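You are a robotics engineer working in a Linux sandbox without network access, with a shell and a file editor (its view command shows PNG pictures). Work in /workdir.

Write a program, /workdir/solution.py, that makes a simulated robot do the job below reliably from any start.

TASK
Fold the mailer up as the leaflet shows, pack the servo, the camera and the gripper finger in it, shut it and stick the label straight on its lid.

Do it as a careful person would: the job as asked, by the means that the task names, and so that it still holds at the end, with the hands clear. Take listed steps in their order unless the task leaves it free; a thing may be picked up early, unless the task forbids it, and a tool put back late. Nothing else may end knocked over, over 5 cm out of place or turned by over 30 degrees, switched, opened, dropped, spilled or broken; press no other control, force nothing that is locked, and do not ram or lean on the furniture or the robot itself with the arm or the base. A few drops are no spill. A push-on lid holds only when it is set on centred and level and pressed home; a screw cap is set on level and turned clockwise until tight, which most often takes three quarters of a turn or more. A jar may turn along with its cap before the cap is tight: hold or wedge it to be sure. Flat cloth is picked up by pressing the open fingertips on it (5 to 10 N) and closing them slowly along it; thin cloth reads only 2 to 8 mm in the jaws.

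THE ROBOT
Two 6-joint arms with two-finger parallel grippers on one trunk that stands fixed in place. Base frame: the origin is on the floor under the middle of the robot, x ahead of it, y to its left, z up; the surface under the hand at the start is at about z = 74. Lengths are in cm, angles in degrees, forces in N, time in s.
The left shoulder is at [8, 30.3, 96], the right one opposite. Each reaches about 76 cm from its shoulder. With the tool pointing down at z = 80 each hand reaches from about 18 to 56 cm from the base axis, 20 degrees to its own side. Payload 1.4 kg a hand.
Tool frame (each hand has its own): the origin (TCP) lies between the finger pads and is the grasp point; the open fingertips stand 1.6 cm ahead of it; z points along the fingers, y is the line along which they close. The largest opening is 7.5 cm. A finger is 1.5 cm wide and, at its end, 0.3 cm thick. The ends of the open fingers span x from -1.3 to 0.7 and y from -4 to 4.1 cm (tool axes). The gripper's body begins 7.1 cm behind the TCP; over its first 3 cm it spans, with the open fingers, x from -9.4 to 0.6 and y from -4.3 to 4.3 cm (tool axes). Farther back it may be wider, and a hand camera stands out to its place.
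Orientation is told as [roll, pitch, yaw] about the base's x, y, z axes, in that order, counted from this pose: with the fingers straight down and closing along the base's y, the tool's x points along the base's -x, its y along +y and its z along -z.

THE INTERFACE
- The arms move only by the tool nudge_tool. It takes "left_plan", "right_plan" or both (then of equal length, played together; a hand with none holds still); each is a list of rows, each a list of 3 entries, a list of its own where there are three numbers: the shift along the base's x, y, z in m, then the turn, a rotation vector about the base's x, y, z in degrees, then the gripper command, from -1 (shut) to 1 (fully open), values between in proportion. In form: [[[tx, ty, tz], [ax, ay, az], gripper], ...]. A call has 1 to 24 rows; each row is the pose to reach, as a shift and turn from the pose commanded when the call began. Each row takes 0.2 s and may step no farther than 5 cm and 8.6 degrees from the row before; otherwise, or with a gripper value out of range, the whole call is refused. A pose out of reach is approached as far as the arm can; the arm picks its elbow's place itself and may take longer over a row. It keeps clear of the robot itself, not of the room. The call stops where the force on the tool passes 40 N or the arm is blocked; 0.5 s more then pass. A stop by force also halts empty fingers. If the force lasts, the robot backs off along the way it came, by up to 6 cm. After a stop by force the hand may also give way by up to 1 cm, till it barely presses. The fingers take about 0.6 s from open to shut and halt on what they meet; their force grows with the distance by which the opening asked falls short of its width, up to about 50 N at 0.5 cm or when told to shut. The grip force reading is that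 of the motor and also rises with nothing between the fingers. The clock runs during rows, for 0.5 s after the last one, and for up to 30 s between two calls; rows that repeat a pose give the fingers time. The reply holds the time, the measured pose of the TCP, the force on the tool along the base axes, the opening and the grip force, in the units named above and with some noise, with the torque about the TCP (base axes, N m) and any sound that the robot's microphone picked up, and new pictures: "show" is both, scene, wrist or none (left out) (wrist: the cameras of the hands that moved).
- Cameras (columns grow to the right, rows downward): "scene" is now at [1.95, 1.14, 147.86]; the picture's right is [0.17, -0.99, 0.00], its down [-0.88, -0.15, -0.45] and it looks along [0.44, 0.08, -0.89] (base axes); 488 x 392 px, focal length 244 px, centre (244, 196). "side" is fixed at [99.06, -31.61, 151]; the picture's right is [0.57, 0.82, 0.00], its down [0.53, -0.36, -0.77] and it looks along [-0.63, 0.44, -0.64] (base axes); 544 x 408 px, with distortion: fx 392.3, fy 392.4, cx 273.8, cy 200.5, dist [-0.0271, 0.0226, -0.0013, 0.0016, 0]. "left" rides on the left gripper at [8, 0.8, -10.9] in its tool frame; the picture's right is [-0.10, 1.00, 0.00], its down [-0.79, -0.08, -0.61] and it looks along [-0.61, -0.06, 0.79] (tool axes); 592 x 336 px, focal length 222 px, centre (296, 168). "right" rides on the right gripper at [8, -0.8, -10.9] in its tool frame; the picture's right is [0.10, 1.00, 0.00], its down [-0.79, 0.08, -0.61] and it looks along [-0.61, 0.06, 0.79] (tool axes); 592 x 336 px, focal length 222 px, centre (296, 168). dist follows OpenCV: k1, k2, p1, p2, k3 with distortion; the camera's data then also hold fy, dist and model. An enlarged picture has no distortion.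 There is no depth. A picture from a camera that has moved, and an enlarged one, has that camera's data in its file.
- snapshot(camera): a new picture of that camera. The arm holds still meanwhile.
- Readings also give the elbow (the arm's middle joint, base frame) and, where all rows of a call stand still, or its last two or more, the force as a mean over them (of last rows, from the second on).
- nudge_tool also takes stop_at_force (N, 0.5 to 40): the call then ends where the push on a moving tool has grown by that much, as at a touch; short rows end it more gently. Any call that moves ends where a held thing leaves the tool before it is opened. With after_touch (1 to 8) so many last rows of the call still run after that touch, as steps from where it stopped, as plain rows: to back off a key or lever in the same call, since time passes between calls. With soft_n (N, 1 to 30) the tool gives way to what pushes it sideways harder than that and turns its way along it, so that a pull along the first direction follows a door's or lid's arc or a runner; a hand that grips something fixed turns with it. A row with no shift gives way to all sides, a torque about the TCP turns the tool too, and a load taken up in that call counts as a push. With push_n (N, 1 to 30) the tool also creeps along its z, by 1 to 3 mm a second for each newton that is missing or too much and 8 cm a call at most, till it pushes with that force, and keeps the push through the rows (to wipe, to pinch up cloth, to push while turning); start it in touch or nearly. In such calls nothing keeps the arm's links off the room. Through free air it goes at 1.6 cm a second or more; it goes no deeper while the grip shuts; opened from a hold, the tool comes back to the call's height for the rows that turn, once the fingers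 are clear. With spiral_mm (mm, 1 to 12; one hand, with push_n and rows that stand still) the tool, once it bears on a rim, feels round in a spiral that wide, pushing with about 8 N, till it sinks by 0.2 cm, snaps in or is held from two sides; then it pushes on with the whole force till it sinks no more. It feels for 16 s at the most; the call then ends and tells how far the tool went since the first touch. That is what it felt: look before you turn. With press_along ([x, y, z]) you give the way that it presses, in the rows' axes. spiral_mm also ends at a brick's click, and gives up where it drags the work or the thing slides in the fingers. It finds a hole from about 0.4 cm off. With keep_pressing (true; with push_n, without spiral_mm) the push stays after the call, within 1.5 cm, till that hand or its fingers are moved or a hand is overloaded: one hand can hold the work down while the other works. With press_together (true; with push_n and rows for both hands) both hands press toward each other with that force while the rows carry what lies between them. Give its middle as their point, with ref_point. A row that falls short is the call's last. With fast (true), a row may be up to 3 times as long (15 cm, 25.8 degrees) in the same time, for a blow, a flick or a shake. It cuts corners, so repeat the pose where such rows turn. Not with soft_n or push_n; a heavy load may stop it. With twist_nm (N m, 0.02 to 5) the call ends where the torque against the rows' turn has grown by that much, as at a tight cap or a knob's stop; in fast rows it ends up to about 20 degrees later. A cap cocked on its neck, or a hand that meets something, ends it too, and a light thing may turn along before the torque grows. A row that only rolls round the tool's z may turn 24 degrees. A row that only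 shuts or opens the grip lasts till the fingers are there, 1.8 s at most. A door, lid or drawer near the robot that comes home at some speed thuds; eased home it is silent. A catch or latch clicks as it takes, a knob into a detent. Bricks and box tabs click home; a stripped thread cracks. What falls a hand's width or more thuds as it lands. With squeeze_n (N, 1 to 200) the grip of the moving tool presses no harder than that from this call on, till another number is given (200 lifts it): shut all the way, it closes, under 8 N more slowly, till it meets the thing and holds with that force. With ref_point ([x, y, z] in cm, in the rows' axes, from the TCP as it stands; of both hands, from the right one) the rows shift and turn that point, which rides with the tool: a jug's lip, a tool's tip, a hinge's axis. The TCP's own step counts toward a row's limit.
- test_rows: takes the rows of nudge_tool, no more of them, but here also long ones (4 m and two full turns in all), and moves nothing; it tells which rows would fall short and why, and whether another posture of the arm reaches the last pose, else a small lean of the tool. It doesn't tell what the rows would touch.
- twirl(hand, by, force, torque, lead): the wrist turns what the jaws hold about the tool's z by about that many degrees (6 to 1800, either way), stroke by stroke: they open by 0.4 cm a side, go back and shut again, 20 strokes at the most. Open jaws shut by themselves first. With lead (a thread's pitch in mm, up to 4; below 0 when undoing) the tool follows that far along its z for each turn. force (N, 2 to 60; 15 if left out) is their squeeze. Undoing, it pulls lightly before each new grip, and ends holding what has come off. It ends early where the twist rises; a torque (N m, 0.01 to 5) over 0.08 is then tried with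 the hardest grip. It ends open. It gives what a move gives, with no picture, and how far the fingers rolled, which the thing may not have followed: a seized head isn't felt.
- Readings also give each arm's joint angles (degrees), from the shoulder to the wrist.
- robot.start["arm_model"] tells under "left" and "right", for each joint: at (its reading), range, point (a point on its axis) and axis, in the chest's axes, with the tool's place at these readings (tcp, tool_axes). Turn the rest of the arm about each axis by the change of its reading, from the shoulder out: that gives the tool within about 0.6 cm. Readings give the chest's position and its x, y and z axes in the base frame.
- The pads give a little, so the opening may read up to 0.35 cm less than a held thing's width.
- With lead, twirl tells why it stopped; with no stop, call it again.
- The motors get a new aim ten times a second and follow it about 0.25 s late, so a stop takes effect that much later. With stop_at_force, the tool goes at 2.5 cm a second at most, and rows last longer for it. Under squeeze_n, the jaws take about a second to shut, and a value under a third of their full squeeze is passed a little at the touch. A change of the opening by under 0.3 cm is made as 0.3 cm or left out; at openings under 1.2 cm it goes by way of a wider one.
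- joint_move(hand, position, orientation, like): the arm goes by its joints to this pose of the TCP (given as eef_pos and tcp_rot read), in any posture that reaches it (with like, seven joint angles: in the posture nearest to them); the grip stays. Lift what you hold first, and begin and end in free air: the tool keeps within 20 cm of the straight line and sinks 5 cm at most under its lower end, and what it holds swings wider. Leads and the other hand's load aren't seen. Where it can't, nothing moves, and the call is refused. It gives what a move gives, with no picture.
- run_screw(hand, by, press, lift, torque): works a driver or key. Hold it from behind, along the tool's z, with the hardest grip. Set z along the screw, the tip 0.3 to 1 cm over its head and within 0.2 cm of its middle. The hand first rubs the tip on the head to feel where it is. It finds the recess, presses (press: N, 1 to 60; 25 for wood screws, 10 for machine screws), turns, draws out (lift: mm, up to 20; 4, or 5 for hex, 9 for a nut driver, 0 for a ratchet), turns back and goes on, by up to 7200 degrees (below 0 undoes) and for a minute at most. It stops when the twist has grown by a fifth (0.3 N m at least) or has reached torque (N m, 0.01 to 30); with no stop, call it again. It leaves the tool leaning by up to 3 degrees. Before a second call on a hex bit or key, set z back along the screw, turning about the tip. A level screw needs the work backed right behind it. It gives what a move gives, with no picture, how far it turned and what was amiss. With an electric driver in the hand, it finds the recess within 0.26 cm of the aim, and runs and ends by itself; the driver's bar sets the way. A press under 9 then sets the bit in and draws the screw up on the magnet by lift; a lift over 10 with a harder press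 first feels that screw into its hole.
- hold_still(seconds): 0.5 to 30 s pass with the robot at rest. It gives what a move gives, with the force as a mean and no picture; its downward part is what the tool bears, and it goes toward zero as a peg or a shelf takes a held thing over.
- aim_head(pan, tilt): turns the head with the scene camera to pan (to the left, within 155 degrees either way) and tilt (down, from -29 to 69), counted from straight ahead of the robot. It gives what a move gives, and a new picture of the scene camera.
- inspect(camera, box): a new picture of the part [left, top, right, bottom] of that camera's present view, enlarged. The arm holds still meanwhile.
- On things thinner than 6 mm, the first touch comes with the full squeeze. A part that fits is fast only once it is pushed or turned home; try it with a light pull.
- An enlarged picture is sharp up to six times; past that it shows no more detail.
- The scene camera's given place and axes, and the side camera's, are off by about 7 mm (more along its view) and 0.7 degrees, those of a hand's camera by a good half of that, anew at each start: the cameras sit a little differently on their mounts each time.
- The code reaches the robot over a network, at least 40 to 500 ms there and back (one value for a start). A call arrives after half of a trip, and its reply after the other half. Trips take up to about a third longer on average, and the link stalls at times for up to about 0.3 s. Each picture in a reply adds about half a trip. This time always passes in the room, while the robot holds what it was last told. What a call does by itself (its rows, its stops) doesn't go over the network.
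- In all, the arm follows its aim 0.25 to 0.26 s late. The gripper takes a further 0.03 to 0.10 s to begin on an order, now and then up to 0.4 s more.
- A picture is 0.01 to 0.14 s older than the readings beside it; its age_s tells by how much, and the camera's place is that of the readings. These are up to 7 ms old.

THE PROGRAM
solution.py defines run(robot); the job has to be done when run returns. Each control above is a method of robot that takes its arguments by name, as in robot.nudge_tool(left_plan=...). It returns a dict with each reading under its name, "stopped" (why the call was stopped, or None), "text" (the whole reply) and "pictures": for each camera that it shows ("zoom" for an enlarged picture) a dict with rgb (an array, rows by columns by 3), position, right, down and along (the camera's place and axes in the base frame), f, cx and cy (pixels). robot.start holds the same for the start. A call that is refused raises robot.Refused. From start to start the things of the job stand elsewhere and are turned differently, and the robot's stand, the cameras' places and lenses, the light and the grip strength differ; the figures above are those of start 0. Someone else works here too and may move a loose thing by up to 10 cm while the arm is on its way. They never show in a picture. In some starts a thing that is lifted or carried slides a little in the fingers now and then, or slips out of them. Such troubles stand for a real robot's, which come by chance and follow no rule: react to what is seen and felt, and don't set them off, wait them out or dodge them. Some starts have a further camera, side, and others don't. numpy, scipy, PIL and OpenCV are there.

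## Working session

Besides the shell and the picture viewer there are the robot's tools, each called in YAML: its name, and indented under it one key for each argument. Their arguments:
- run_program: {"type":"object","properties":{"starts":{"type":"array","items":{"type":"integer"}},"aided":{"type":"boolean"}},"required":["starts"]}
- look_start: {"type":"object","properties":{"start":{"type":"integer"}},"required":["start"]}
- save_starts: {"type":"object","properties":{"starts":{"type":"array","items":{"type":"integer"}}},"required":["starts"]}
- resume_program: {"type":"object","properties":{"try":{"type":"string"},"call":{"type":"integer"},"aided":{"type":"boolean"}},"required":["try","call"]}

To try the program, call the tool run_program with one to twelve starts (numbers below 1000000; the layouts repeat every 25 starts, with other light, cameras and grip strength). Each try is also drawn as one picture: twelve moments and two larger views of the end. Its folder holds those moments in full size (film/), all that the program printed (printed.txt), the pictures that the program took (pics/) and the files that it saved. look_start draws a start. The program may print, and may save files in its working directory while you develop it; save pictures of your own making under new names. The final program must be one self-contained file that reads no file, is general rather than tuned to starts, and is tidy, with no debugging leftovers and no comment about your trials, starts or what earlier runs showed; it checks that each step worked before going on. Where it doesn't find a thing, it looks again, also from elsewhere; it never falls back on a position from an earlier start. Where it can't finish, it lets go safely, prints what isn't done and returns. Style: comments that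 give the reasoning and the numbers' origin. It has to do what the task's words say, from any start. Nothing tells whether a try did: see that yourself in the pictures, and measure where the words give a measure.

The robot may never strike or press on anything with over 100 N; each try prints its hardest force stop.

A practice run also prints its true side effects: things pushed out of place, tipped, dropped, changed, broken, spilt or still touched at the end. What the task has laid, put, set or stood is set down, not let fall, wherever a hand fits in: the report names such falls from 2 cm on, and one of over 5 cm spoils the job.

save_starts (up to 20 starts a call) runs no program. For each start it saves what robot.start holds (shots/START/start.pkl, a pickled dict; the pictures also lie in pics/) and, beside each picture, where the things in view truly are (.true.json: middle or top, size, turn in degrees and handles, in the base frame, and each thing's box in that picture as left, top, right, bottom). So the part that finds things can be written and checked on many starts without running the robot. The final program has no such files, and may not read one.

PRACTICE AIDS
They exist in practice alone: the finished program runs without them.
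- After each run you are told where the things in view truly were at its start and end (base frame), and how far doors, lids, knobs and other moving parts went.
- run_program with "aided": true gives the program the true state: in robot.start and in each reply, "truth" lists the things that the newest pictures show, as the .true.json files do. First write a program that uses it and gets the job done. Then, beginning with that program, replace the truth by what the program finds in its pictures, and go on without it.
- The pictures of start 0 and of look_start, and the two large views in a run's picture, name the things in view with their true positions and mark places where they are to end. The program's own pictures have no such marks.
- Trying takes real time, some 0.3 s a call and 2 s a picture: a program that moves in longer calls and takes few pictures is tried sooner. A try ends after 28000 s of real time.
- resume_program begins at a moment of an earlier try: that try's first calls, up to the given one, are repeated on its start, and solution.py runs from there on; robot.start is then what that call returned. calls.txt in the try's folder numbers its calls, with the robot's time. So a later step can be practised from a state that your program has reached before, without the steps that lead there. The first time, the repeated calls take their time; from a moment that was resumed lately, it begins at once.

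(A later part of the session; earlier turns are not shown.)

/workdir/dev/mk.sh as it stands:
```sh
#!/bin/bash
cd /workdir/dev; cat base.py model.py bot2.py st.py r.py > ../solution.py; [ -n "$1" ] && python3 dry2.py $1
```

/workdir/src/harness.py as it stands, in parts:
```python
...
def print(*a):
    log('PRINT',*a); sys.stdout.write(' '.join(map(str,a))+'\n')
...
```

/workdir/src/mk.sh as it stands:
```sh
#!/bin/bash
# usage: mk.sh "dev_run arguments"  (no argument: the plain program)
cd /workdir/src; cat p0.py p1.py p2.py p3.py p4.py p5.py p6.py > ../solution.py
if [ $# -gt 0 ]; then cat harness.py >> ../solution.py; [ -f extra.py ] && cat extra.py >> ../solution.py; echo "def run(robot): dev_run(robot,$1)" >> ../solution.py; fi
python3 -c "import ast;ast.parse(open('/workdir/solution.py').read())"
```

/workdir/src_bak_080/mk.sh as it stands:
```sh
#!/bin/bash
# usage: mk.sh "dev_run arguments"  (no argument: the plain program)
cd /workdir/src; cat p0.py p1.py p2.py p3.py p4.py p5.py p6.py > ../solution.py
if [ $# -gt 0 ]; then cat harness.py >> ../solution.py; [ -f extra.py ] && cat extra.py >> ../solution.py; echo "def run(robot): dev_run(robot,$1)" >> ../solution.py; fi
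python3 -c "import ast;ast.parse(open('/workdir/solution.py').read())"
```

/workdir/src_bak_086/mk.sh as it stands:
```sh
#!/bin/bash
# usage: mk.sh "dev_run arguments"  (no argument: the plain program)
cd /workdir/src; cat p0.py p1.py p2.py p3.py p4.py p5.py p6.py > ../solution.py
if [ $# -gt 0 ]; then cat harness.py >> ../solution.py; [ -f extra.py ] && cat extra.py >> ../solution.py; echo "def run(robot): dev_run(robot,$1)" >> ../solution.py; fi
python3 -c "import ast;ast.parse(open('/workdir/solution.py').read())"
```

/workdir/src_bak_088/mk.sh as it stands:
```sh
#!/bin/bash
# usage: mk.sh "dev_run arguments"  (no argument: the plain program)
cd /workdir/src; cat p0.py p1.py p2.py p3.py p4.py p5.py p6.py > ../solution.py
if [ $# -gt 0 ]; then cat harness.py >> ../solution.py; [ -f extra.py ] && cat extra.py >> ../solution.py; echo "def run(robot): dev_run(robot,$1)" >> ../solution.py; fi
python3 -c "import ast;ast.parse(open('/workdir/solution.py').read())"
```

```bash
cd /workdir/src; sed -n 243,285p p5.py; (timeout 560 python3 dry.py "[0,2,5,8,11]" -u 9 > /tmp/d1.txt 2>&1 &  timeout 560 python3 dry.py "[16,17,14,22,23]" -u 9 > /tmp/d2.txt 2>&1; wait); cat /tmp/d1.txt /tmp/d2.txt | grep -v "^   \(take\|aside\|stroke\)" | cut -c1-220
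```

```text
        other, name = OTHER[hand], f'{hand} back ear'

        def holder(z=CARD, push=0):
            return self.holder(other, 2.5, 5, z, push, out=18)

        def shut(u, z, push=(0, 0), out=13):
            return edge(u, z, push, gap=0, out=out)

        def behind(angle, push):
            return shut(9.49 + 4.3 * cos(angle) + 0.5 * sin(angle), 0.14 + 4.3 * sin(angle) - 0.5 * cos(angle),
                        (push * sin(angle), push * cos(angle)), np.interp(angle, [45, 110], [13, 20]))

        def against(path, **how):
            self.against(hand, path, holder(push=press), **how)

        edge = partial(self.side_of_finger, hand, 9)
        loose, press = {name: (0, 110)}, 15
        self.centre_blank()
        self.both(lambda h: self.at([SIDE[h] * 16, -2, 14], lean(h, 12, 0, 20), 2), [()], step=4.5, swing=8)
        self.approach(lambda: {hand: edge(17.5, 11), other: self.holder(other, 9, 5, 12, out=18)}, loose)
        if self.folds[name] < 70:
            self.go(**{hand: [edge(16.8, 8), edge(16.8, 1.2)], other: [holder(10), holder(1.5)]})
            self.go(**{other: [holder(push=2), holder(push=press)]}, step=0.5, ramp=3)
            for along in (6, 8, 7) if self.folds[name] < 12 else ():
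                for waypoints in prying(9.49, 5.55, along, 2):
                    against([edge(*w) for w in waypoints], **GENTLY)
                lifted = self.bears(hand)
                against([edge(14.3, 4, (1, 0), 22, 12), edge(17, 3.3)], step=1, ramp=3)
                if lifted:
                    break
            press = 9
            against([shut(16.7, 3), shut(16.5, 0.2)], step=1.5, ramp=3)
            against([shut(15, 0.3, (1.5, 0)), shut(14.4, 1.3, (2, 0.3)), shut(13.3, 2.4, (1.8, 0.5)),
                     shut(11.8, 3.6, (1.8, 0.4))], step=0.7)
            against([behind(a, 2 + (a - 90) / 160) for a in (90, 110, 130, 150, 162, 172)], step=1, hold=2)
            against([behind(a, f) for a, f in ((160, 2), (140, 1.3), (120, 0.7), (100, 0), (80, 0))], step=2)
            self.folds[name] = 90
            self.go(**{hand: [shut(13, 11), shut(20, 12)],
                       other: [holder(), holder(10), self.holder(other, 12, 3, 12, out=18)]}, ramp=5)
            self.look(loose)
        self.check_bent(70, name)

    def back_ear(self, hand, wall, attitude, gap, push=0):
#### layout 0
  = measuring the blank 0 0
  = finding the things 1 2
  = laying the blank straight 1 2
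   7 [r fb-fixture -1.5]
   8 [r fb-fixture -4.5] [r body-fixture -0.8]
  = bending the inner walls 17 28
   18 [r fa-fixture -1.5] [r fb-fixture -4.7]
   19 [r fa-fixture -4.4] [r fb-fixture -8.2] [r body-fixture -1.2]
   20 [r fb-fixture -2.8] [r body-fixture -0.4]
   21 [r fb-fixture -0.9]
   24 [r fb-fixture -3.8] [r fa-fixture -1.3]
   30 [r fa-fixture -5.0] [r fb-fixture -6.6]
   32 [r fa-fixture -6.1] [r fb-fixture -7.7] [r body-fixture -0.1]
   33 [r fb-fixture -2.2]
  = raising the front wall 34 68
   37 [l body-table -0.7]
   38 [l body-table -1.9] [hands cam-fa 2.1]
   39 [hands cam-fa 2.7] [l body-table -1.9]
   40 [l body-table -2.0]
   41 [l body-table -2.0]
   42 [l body-table -1.6]
   43 [l body-table 0.6]
   46 [hands cam-body 2.7] [l body-table 0.4]
   47 [hands cam-body 2.5] [l body-table -0.6] [hands cam-fa 1.7]
   48 [l body-table -0.5]
   49 [l body-table -0.2]
  = folding the right front ear 50 107
  = folding the left front ear 63 132
  = folding the left back ear 76 154
  = folding the right back ear 90 187
   ok 104 217 work [ 40.   2. -90.]
#### layout 2
  = measuring the blank 0 0
  = finding the things 1 2
  = laying the blank straight 1 2
  = bending the inner walls 51 81
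  = raising the front wall 68 121
   71 [l body-table -1.5]
   72 [l body-table -2.8] [hands cam-fa 2.3] [l motor-table 1.0]
   73 [l body-table -2.8] [l motor-table 1.0]
   74 [l body-table -2.9] [l motor-table 0.9]
   75 [l body-table -2.9] [l motor-table 1.0]
   76 [l body-table -2.5]
   77 [l body-table 0.1]
   80 [l body-table -0.1]
   81 [l body-table -1.2]
   82 [l body-table -1.1]
   83 [l body-table -0.8]
  = folding the right front ear 84 160
  = folding the left front ear 97 186
  = folding the left back ear 110 208
  = folding the right back ear 124 241
   ok 138 272 work [ 46.   3. -90.]
#### layout 5
  = measuring the blank 0 0
  = finding the things 1 2
  = laying the blank straight 1 2
  = bending the inner walls 28 41
  = raising the front wall 45 81
   48 [l body-table 0.1]
   49 [l body-table -1.2] [hands cam-body 2.1]
   50 [hands cam-fa 2.5] [l body-table -1.2]
   51 [l body-table -1.3]
   52 [l body-table -1.3]
   53 [l body-table -0.9]
   57 [hands cam-body 2.7]
   58 [hands cam-body 2.0] [l body-table 0.1] [hands cam-fa 1.4]
   59 [l body-table 0.2]
   60 [l body-table 0.4]
  = folding the right front ear 61 121
  = folding the left front ear 74 145
  = folding the left back ear 87 168
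  = folding the right back ear 101 200
   106 [r elbow 46.3]
   ok 115 231 work [ 40.   9. -90.]
#### layout 8
  = measuring the blank 0 0
  = finding the things 1 2
  = laying the blank straight 1 2
  = bending the inner walls 50 72
  = raising the front wall 67 112
   70 [l body-table -1.3]
   71 [l body-table -2.5] [hands cam-fa 2.5]
   72 [l body-table -2.5]
   73 [l body-table -2.6]
   74 [l body-table -2.6]
   75 [l body-table -2.2]
   76 [l body-table 0.2]
   78 [hands cam-body 2.9]
   79 [hands cam-body 2.2] [l body-table 0.1]
   80 [hands cam-fb 2.5] [l body-table -0.9] [hands cam-fa 2.4]
   81 [l body-table -0.8]
   82 [l body-table -0.6]
  = folding the right front ear 83 152
  = folding the left front ear 96 176
  = folding the left back ear 109 199
  = folding the right back ear 123 231
   ok 137 262 work [ 40.  -4. -90.]
#### layout 11
  = measuring the blank 0 0
  = finding the things 1 2
  = laying the blank straight 1 2
  = bending the inner walls 39 58
  = raising the front wall 56 98
   59 [l body-table -1.3]
   60 [l body-table -2.5] [hands cam-fa 2.5]
   61 [l body-table -2.5]
   62 [l body-table -2.6]
   63 [l body-table -2.6]
   64 [l body-table -2.2]
   65 [l body-table 0.2]
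   67 [hands cam-body 2.9]
   68 [hands cam-body 2.2] [l body-table 0.1]
   69 [hands cam-fb 2.5] [l body-table -0.9] [hands cam-fa 2.4]
   70 [l body-table -0.8]
   71 [l body-table -0.6]
  = folding the right front ear 72 137
  = folding the left front ear 85 161
  = folding the left back ear 98 184
  = folding the right back ear 112 217
   ok 126 247 work [ 40.  -4. -90.]
#### layout 16
  = measuring the blank 0 0
  = finding the things 1 2
  = laying the blank straight 1 2
  = bending the inner walls 28 43
  = raising the front wall 45 83
   46 [hands cam-fb 2.8]
   47 [hands cam-body 2.8]
   48 [l body-table -1.5]
   49 [l body-table -3.0] [hands cam-fa 2.9] [l motor-table 0.7]
   50 [l body-table -2.9] [l motor-table 0.8]
   51 [l body-table -3.1] [l motor-table 0.7]
   52 [l body-table -3.0] [l motor-table 0.7]
   53 [l body-table -2.6] [l motor-table 1.0]
   54 [l body-table -0.0]
   55 [hands cam-body 2.7]
   57 [l body-table -0.2]
   58 [l body-table -1.3]
   59 [l body-table -1.1]
   60 [l body-table -0.8]
  = folding the right front ear 61 122
  = folding the left front ear 74 147
  = folding the left back ear 87 170
  = folding the right back ear 101 202
   106 [r elbow 48.6]
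   ok 115 233 work [ 47.5   1.  -90. ]
#### layout 17
  = measuring the blank 0 0
  = finding the things 1 2
  = laying the blank straight 1 2
  = bending the inner walls 43 68
  = raising the front wall 60 108
   63 [l body-table -1.3]
   64 [l body-table -2.5] [hands cam-fa 2.5]
   65 [l body-table -2.5]
   66 [l body-table -2.6]
   67 [l body-table -2.6]
   68 [l body-table -2.2]
   69 [l body-table 0.2]
   71 [hands cam-body 2.9]
   72 [hands cam-body 2.2] [l body-table 0.1]
   73 [hands cam-fb 2.5] [l body-table -0.9] [hands cam-fa 2.4]
   74 [l body-table -0.8]
   75 [l body-table -0.5]
  = folding the right front ear 76 147
  = folding the left front ear 89 172
  = folding the left back ear 102 194
  = folding the right back ear 116 227
   ok 130 257 work [ 40.  -4. -90.]
#### layout 14
  = measuring the blank 0 0
  = finding the things 1 2
  = laying the blank straight 1 2
  = bending the inner walls 28 42
  = raising the front wall 45 82
   48 [l body-table -1.4]
   49 [l body-table -2.7] [hands cam-fa 2.2]
   50 [hands cam-fa 2.9] [l body-table -2.6]
   51 [l body-table -2.7]
   52 [l body-table -2.7]
   53 [l body-table -2.3]
   54 [l body-table 0.1]
   57 [hands cam-body 2.9] [l body-table -0.0]
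   58 [l body-table -1.1] [hands cam-fa 2.9]
   59 [l body-table -1.0]
   60 [l body-table -0.7]
  = folding the right front ear 61 121
  = folding the left front ear 74 146
  = folding the left back ear 87 169
  = folding the right back ear 101 201
   ok 115 232 work [ 43.   0. -90.]
#### layout 22
  = measuring the blank 0 0
  = finding the things 1 1
  = laying the blank straight 1 1
  = bending the inner walls 43 67
  = raising the front wall 60 107
   63 [l body-table -0.3]
   64 [l body-table -1.5] [hands cam-body 2.1]
   65 [hands cam-fa 2.5] [l body-table -1.5]
   66 [l body-table -1.6]
   67 [l body-table -1.6]
   68 [l body-table -1.2]
   69 [l body-table 0.9]
   72 [hands cam-body 2.9] [l body-table 0.8]
   73 [hands cam-body 2.4] [l body-table -0.2] [hands cam-fb 1.9] [hands cam-fa 2.5]
   74 [l body-table -0.1]
   75 [l body-table 0.1]
  = folding the right front ear 76 147
  = folding the left front ear 89 171
  = folding the left back ear 102 194
  = folding the right back ear 116 226
   121 [r elbow 46.3]
   ok 130 257 work [ 41.5   9.  -90. ]
#### layout 23
  = measuring the blank 0 0
  = finding the things 1 1
  = laying the blank straight 1 1
  = bending the inner walls 17 27
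  = raising the front wall 34 67
   37 [l body-table -0.0]
   38 [l body-table -1.3] [hands cam-body 2.1]
   39 [hands cam-fa 2.5] [l body-table -1.2]
   40 [l body-table -1.4]
   41 [l body-table -1.3]
   42 [l body-table -1.0]
   46 [hands cam-body 2.7]
   47 [hands cam-body 2.1] [l body-table -0.0] [hands cam-fa 1.5] [hands cam-fb 2.2]
   48 [l body-table 0.1]
   49 [l body-table 0.4]
  = folding the right front ear 50 106
  = folding the left front ear 63 130
  = folding the left back ear 76 153
  = folding the right back ear 90 185
   95 [r elbow 49.1]
   ok 104 216 work [ 40.   8. -90.]
```

```bash
cd /workdir/src; ./mk.sh "resume=[('088_start166',(4,0),None,5),('088_start161',(7,0),None,9)],tries=1"; cat /workdir/shots/0/pics/*scene.true.json 2>/dev/null | python3 -c "
import json,sys
for t in json.load(sys.stdin):
    if not t['name'].startswith('mailer '): print(t)" 2>/dev/null | cut -c1-250; ls /workdir/shots/0 /workdir/shots/0/pics
```

```text
/workdir/shots/0:
pics
start.pkl

/workdir/shots/0/pics:
000_left.json
000_left.png
000_left.true.json
000_right.json
000_right.png
000_right.true.json
000_scene.json
000_scene.png
000_scene.true.json
000_side.json
000_side.png
000_side.true.json
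```

resume_program:
  try: "088_start161"
  call: 184
  aided: true

```text
start 161: the program ran to its end; ended at 462 s after 44 calls; force stops 0; side effects: none; picture: runs/106_start161/film.png
truly, at the start (base frame, cm): mailer middle [33.0, -9.2, 74.1], turned -96.0 degrees; servo middle [38.5, 22.0, 74.9], turned 145.0 degrees; mailer inside top [33.4, -9.2, 74.3], turned -96.0 degrees; camera middle [47.9, 11.9, 74.9], turned 33.0 degrees; gripper finger middle [20.4, 11.2, 74.9], turned -14.0 degrees; label middle [37.0, -49.2, 81.5], turned -83.0 degrees; mailer left wall top middle [34.8, 7.7, 74.1], turned to 0.0 degrees (shut 90.0, open 0.0); mailer left inner wall middle [35.1, 11.4, 74.1], turned to 0.0 degrees (shut 90.0, open 0.0); mailer left outer wall middle [34.4, 4.0, 74.1], turned to 0.0 degrees (shut 90.0, open 0.0); mailer left front ear middle [24.9, 4.0, 74.1], turned to -0.0 degrees (shut 90.0, open 0.0); mailer left back ear middle [43.7, 2.0, 74.1], turned to 0.0 degrees (shut 90.0, open 0.0); mailer right outer wall middle [31.7, -22.4, 74.1], turned to 0.0 degrees (shut 90.0, open 0.0); mailer right front ear middle [22.4, -20.4, 74.1], turned to -0.0 degrees (shut 90.0, open 0.0); mailer front wall middle [23.6, -8.2, 74.1], turned to 0.0 degrees (shut 90.0, open 0.0); mailer right wall top middle [31.3, -26.1, 74.1], turned to 0.0 degrees (shut 90.0, open 0.0); mailer right back ear middle [41.2, -22.3, 74.1], turned to 0.0 degrees (shut 90.0, open 0.0)
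truly, at the end (base frame, cm): mailer middle [39.1, -4.2, 74.1], turned -92.0 degrees; servo middle [40.6, 30.1, 74.9], turned 180.0 degrees; mailer inside top [39.5, -4.2, 74.3], turned -92.0 degrees; camera middle [52.6, 21.8, 74.9], turned -1.0 degrees; gripper finger middle [37.0, 38.7, 74.9], turned 13.0 degrees; label middle [37.0, -49.2, 81.5], turned -83.0 degrees; mailer left front ear middle [35.2, 5.3, 78.0], turned to 93.2 degrees (shut 90.0, open 0.0); mailer left back ear middle [48.9, 4.9, 76.9], turned to 91.4 degrees (shut 90.0, open 0.0); mailer left outer wall middle [39.6, 9.1, 74.2], turned to 0.0 degrees (shut 90.0, open 0.0); mailer left inner wall middle [39.9, 15.8, 76.2], turned to 36.5 degrees (shut 90.0, open 0.0); mailer right inner wall middle [38.3, -24.1, 76.2], turned to 35.7 degrees (shut 90.0, open 0.0); mailer left wall top middle [39.8, 12.8, 74.2], turned to 0.8 degrees (shut 90.0, open 0.0); mailer right back ear middle [48.1, -14.0, 76.9], turned to 90.6 degrees (shut 90.0, open 0.0); mailer right wall top middle [38.4, -21.1, 74.2], turned to 0.8 degrees (shut 90.0, open 0.0); mailer right outer wall middle [38.5, -17.4, 74.2], turned to 0.1 degrees (shut 90.0, open 0.0); mailer front wall middle [32.1, -3.9, 77.4], turned to 75.7 degrees (shut 90.0, open 0.0)
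truly, parts that move: mailer left wall top turns from 90 (shut) to 0 (open) degrees: 0 at the start, 0 to 0.9 on the way, 0.8 at the end; mailer left inner wall turns from 90 (shut) to 0 (open) degrees: 0 at the start, 0 to 36.6 on the way, 36.5 at the end; mailer left outer wall turns from 90 (shut) to 0 (open) degrees: 0 at the start, 0 to 0 on the way, 0 at the end; mailer left front ear turns from 90 (shut) to 0 (open) degrees: -0 at the start, -0 to 93.2 on the way, 93.2 at the end; mailer left back ear turns from 90 (shut) to 0 (open) degrees: 0 at the start, 0 to 172 on the way, 91.4 at the end; mailer right outer wall turns from 90 (shut) to 0 (open) degrees: 0 at the start, 0 to 0.1 on the way, 0.1 at the end; mailer right front ear turns from 90 (shut) to 0 (open) degrees: -0 at the start, -0 to 92.1 on the way, 92.1 at the end; mailer front wall turns from 90 (shut) to 0 (open) degrees: 0 at the start, 0 to 75.8 on the way, 75.7 at the end
```

```bash
cd /workdir/runs; cut -c1-200 106_start161/log.txt
```

```text
RESUME ('088_start161', (7, 0), None, 9) 0.0
=== 7,0 folding the left back ear call 184 t 0 21:06:43
185 LOOK [ 39.   -3.9 -92.3] err [-0.1  0.2 -0.3] n 164  
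186   l[-16.0,-2.0,13.9] e[0,0,-0.1] F[-1,-3,0] g1.99 r[16.0,-2.1,14.0] e[0,-0.1,0] F[-1,-3,-1] g2.02  MAI(39.1,-4.1,0.1,-92) SER(40.6,30.1,0.9,180) CAM(52.6,21.8,0.9,-1) GRI(37.0,38.7,0.9,13) LAB(37.
187   l[-17.4,9.4,11.1] e[0.1,0.4,0.1] F[2,2,0] g3.00 r[9.2,4.7,12.1] e[0.2,-0.3,0.1] F[1,-3,0] g00  
188 LOOK [ 39.   -3.9 -92.2] err [-0.1  0.2 -0.2] n 257  {'Lbe': 0}
189   l[-16.6,9.0,1.4] e[0.2,0,0.1] F[-1,-1,0] g3.00 r[2.5,5.0,1.6] e[0,0,0.1] F[1,0,0] g00  
190   r[3.0,4.7,0.3] e[0.5,-0.3,0] F[2,0,19] g00  
191   l[-14.7,9.0,0.3] e[0.3,0,0.2] F[-6,2,4] g3.04 r[2.8,4.6,0.3] e[0.3,-0.4,0] F[5,0,18] g00  
192   l[-14.8,8.7,0.4] e[0.1,-0.3,0.2] F[-6,1,4] g3.04 r[2.8,4.6,0.3] e[0.3,-0.4,0] F[6,0,17] g00  Lbe=4 
193   l[-14.4,8.8,2.2] e[0.1,-0.2,-0.1] F[-6,-2,0] g3.04 r[2.7,4.6,0.3] e[0.2,-0.4,0] F[6,2,17] g00  Lbe=22 
194   l[-11.6,8.7,4.3] e[1.9,-0.3,0.2] F[-3,-2,0] g3.01 a[0,-3,-1] r[2.8,4.6,0.3] e[0.3,-0.4,0] F[6,1,19] g00  Lbe=65 
195   l[-16.9,8.9,3.4] e[0.1,-0.1,0.1] F[0,-3,0] g3.00 r[3.0,4.7,0.2] e[0.5,-0.3,0] F[1,0,16] g00  Lbe=30 
196   l[-16.4,8.9,0.3] e[0.1,-0.1,0] F[0,1,2] g00 r[2.9,4.7,0.3] e[0.4,-0.3,0] F[1,-2,11] g00  
197   l[-11.2,9.1,3.6] e[0.6,0.1,-0.1] F[0,0,-3] g00 r[2.8,4.7,0.3] e[0.3,-0.3,0] F[2,0,12] g00  Lbe=73 
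198   l[-5.3,9.0,1.1] e[0,0,-0.2] F[-2,-1,1] g00 r[2.9,4.7,0.3] e[0.4,-0.3,0] F[1,1,11] g00  Lbe=172 
199   l[-10.9,8.8,4.1] e[-0.2,-0.2,-0.3] F[2,2,0] g00 r[2.9,4.7,0.3] e[0.4,-0.3,0] F[1,1,12] g00  Lbe=92 
200   l[-20.1,9.0,11.9] e[-0.1,0,-0.1] F[1,1,0] g00 r[12.1,2.9,11.9] e[0.1,-0.1,-0.1] F[0,2,0] g00  
201 LOOK [ 39.   -3.9 -92.3] err [-0.1  0.2  0.7] n 281  {'Lbe': 91}
=== 8,0 folding the right back ear call 201 t 395 21:07:56
202 LOOK [ 39.   -3.9 -92.3] err [-0.1  0.2  0.7] n 283  
203   l[-15.9,-2.1,14.0] e[0.1,-0.1,0] F[-1,2,0] g1.99 r[16.2,-2.0,14.0] e[0.2,0,0] F[0,0,0] g1.99  
204   l[-9.0,4.9,11.9] e[0,-0.1,-0.1] F[-2,-2,0] g00 r[17.5,8.7,11.0] e[0,-0.3,-0.1] F[1,-3,0] g3.00  
205 LOOK [ 39.   -3.9 -92.3] err [-0.1  0.2  0.7] n 264  {'Rbe': 1}
206   l[-2.3,4.9,1.5] e[0.2,-0.1,0] F[0,-1,0] g00 r[16.7,8.9,1.2] e[-0.1,-0.1,0] F[-1,0,0] g3.00  
207   l[-2.8,4.6,0.1] e[-0.3,-0.4,-0.2] F[0,1,17] g00  
208   l[-2.4,4.5,0.2] e[0.1,-0.5,-0.1] F[-6,-1,16] g00 r[15.1,9.2,0.3] e[0.1,0.2,0.2] F[7,-1,3] g3.04  
209   l[-2.4,4.5,0.2] e[0.1,-0.5,-0.1] F[-6,0,17] g00 r[15.1,8.9,0.4] e[0.2,-0.1,0.1] F[6,1,3] g3.04  Rbe=4 
210   l[-2.4,4.5,0.2] e[0.1,-0.5,-0.1] F[-5,0,16] g00 r[14.6,9.0,2.3] e[0,0,0.1] F[7,0,1] g3.04  Rbe=25 
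211   l[-2.4,4.5,0.2] e[0.1,-0.5,-0.1] F[-4,1,17] g00 r[11.6,8.8,4.3] e[-2.0,-0.2,0.2] F[1,1,0] g3.01 a[0,3,2]  Rbe=67 
212   l[-2.6,4.4,0.1] e[-0.1,-0.6,-0.2] F[0,0,16] g00 r[17.0,8.8,3.4] e[0,-0.2,0] F[0,-2,0] g3.00  Rbe=32 
213   l[-2.3,4.4,0.2] e[0.2,-0.6,0] F[-6,-1,16] g00 r[14.6,9.1,0.3] e[-0.4,0.1,0.2] F[9,-3,4] g3.06  Rbe=14 
214   l[-2.3,4.4,0.2] e[0.2,-0.6,0] F[-6,-1,15] g00 r[11.4,8.5,0.6] e[-3.5,-0.5,0.3] F[1,0,0] g2.97 a[0,6,4]  Rbe=54 
215   l[-2.3,4.4,0.2] e[0.2,-0.6,0] F[-7,-1,15] g00 r[10.6,8.6,2.6] e[-4.0,-0.4,0.3] F[1,1,-2] g2.97 a[0,7,4]  Rbe=70 
216   l[-2.3,4.4,0.2] e[0.2,-0.6,-0.1] F[-5,0,17] g00 r[10.6,7.9,3.5] e[-2.9,-1.1,-0.6] F[1,0,-2] g2.97 a[-2,5,3]  Rbe=75 
217   l[-2.6,4.4,0.1] e[-0.1,-0.6,-0.2] F[0,0,15] g00 r[17.0,8.8,3.4] e[0,-0.2,0.1] F[0,-2,0] g2.95  Rbe=38 
218   l[-2.3,4.4,0.2] e[0.2,-0.6,0] F[-6,1,17] g00 r[14.7,9.2,0.3] e[-0.4,0.2,0.3] F[8,-1,4] g3.01  Rbe=14 
219   l[-2.3,4.4,0.2] e[0.2,-0.6,0] F[-6,1,16] g00 r[11.9,8.6,0.5] e[-3.0,-0.4,0.3] F[0,2,-1] g2.97 a[0,5,3]  Rbe=49 
220   l[-2.3,4.4,0.2] e[0.2,-0.6,0] F[-6,-1,15] g00 r[11.0,8.9,2.8] e[-3.6,-0.1,0.5] F[1,0,-2] g2.97 a[0,6,3]  Rbe=66 
221   l[-2.3,4.4,0.2] e[0.2,-0.6,-0.1] F[-5,-2,15] g00 r[10.9,8.1,3.7] e[-2.7,-0.9,-0.4] F[3,0,-1] g2.97 a[-2,5,3]  Rbe=73 
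222   l[-2.6,4.5,0.2] e[-0.1,-0.5,-0.1] F[-1,1,15] g00 r[17.1,8.9,3.5] e[0.1,-0.1,0.1] F[0,-3,0] g2.95  Rbe=36 
223   l[-2.5,4.5,0.3] e[0,-0.5,0] F[-1,0,10] g00 r[16.6,9.0,0.4] e[0.1,0,0.1] F[-1,0,0] g00  
224   l[-2.5,4.5,0.3] e[0,-0.5,0] F[-1,1,12] g00 r[11.1,9.0,3.6] e[-0.7,0,0] F[1,0,-1] g00  Rbe=75 
225   l[-2.6,4.5,0.3] e[-0.1,-0.5,0] F[-1,0,10] g00 r[5.2,9.1,1.1] e[-0.1,0.1,-0.2] F[1,0,1] g00  Rbe=172 
226   l[-2.6,4.6,0.3] e[-0.1,-0.4,0] F[0,-1,10] g00 r[10.9,8.9,4.2] e[0.2,-0.1,-0.1] F[-1,2,0] g00  Rbe=91 
227   l[-12.0,3.1,11.9] e[0,0.1,-0.1] F[2,3,0] g00 r[20.1,8.8,11.9] e[0.1,-0.2,-0.1] F[0,3,-1] g00  
228 LOOK [ 39.1  -4.  -92.1] err [-0.   0.2 -0.1] n 286  {'Rbe': 91}
=== end call 228 t 461 21:10:20
STATE Rfe=92 Lfe=93 F=76 Li=36 Lt=1 Lo=0 Ro=0 Rt=1 Ri=36 Lbe=91 Rbe=91 Lw=0 B=0 lid=0 Rw=0
```

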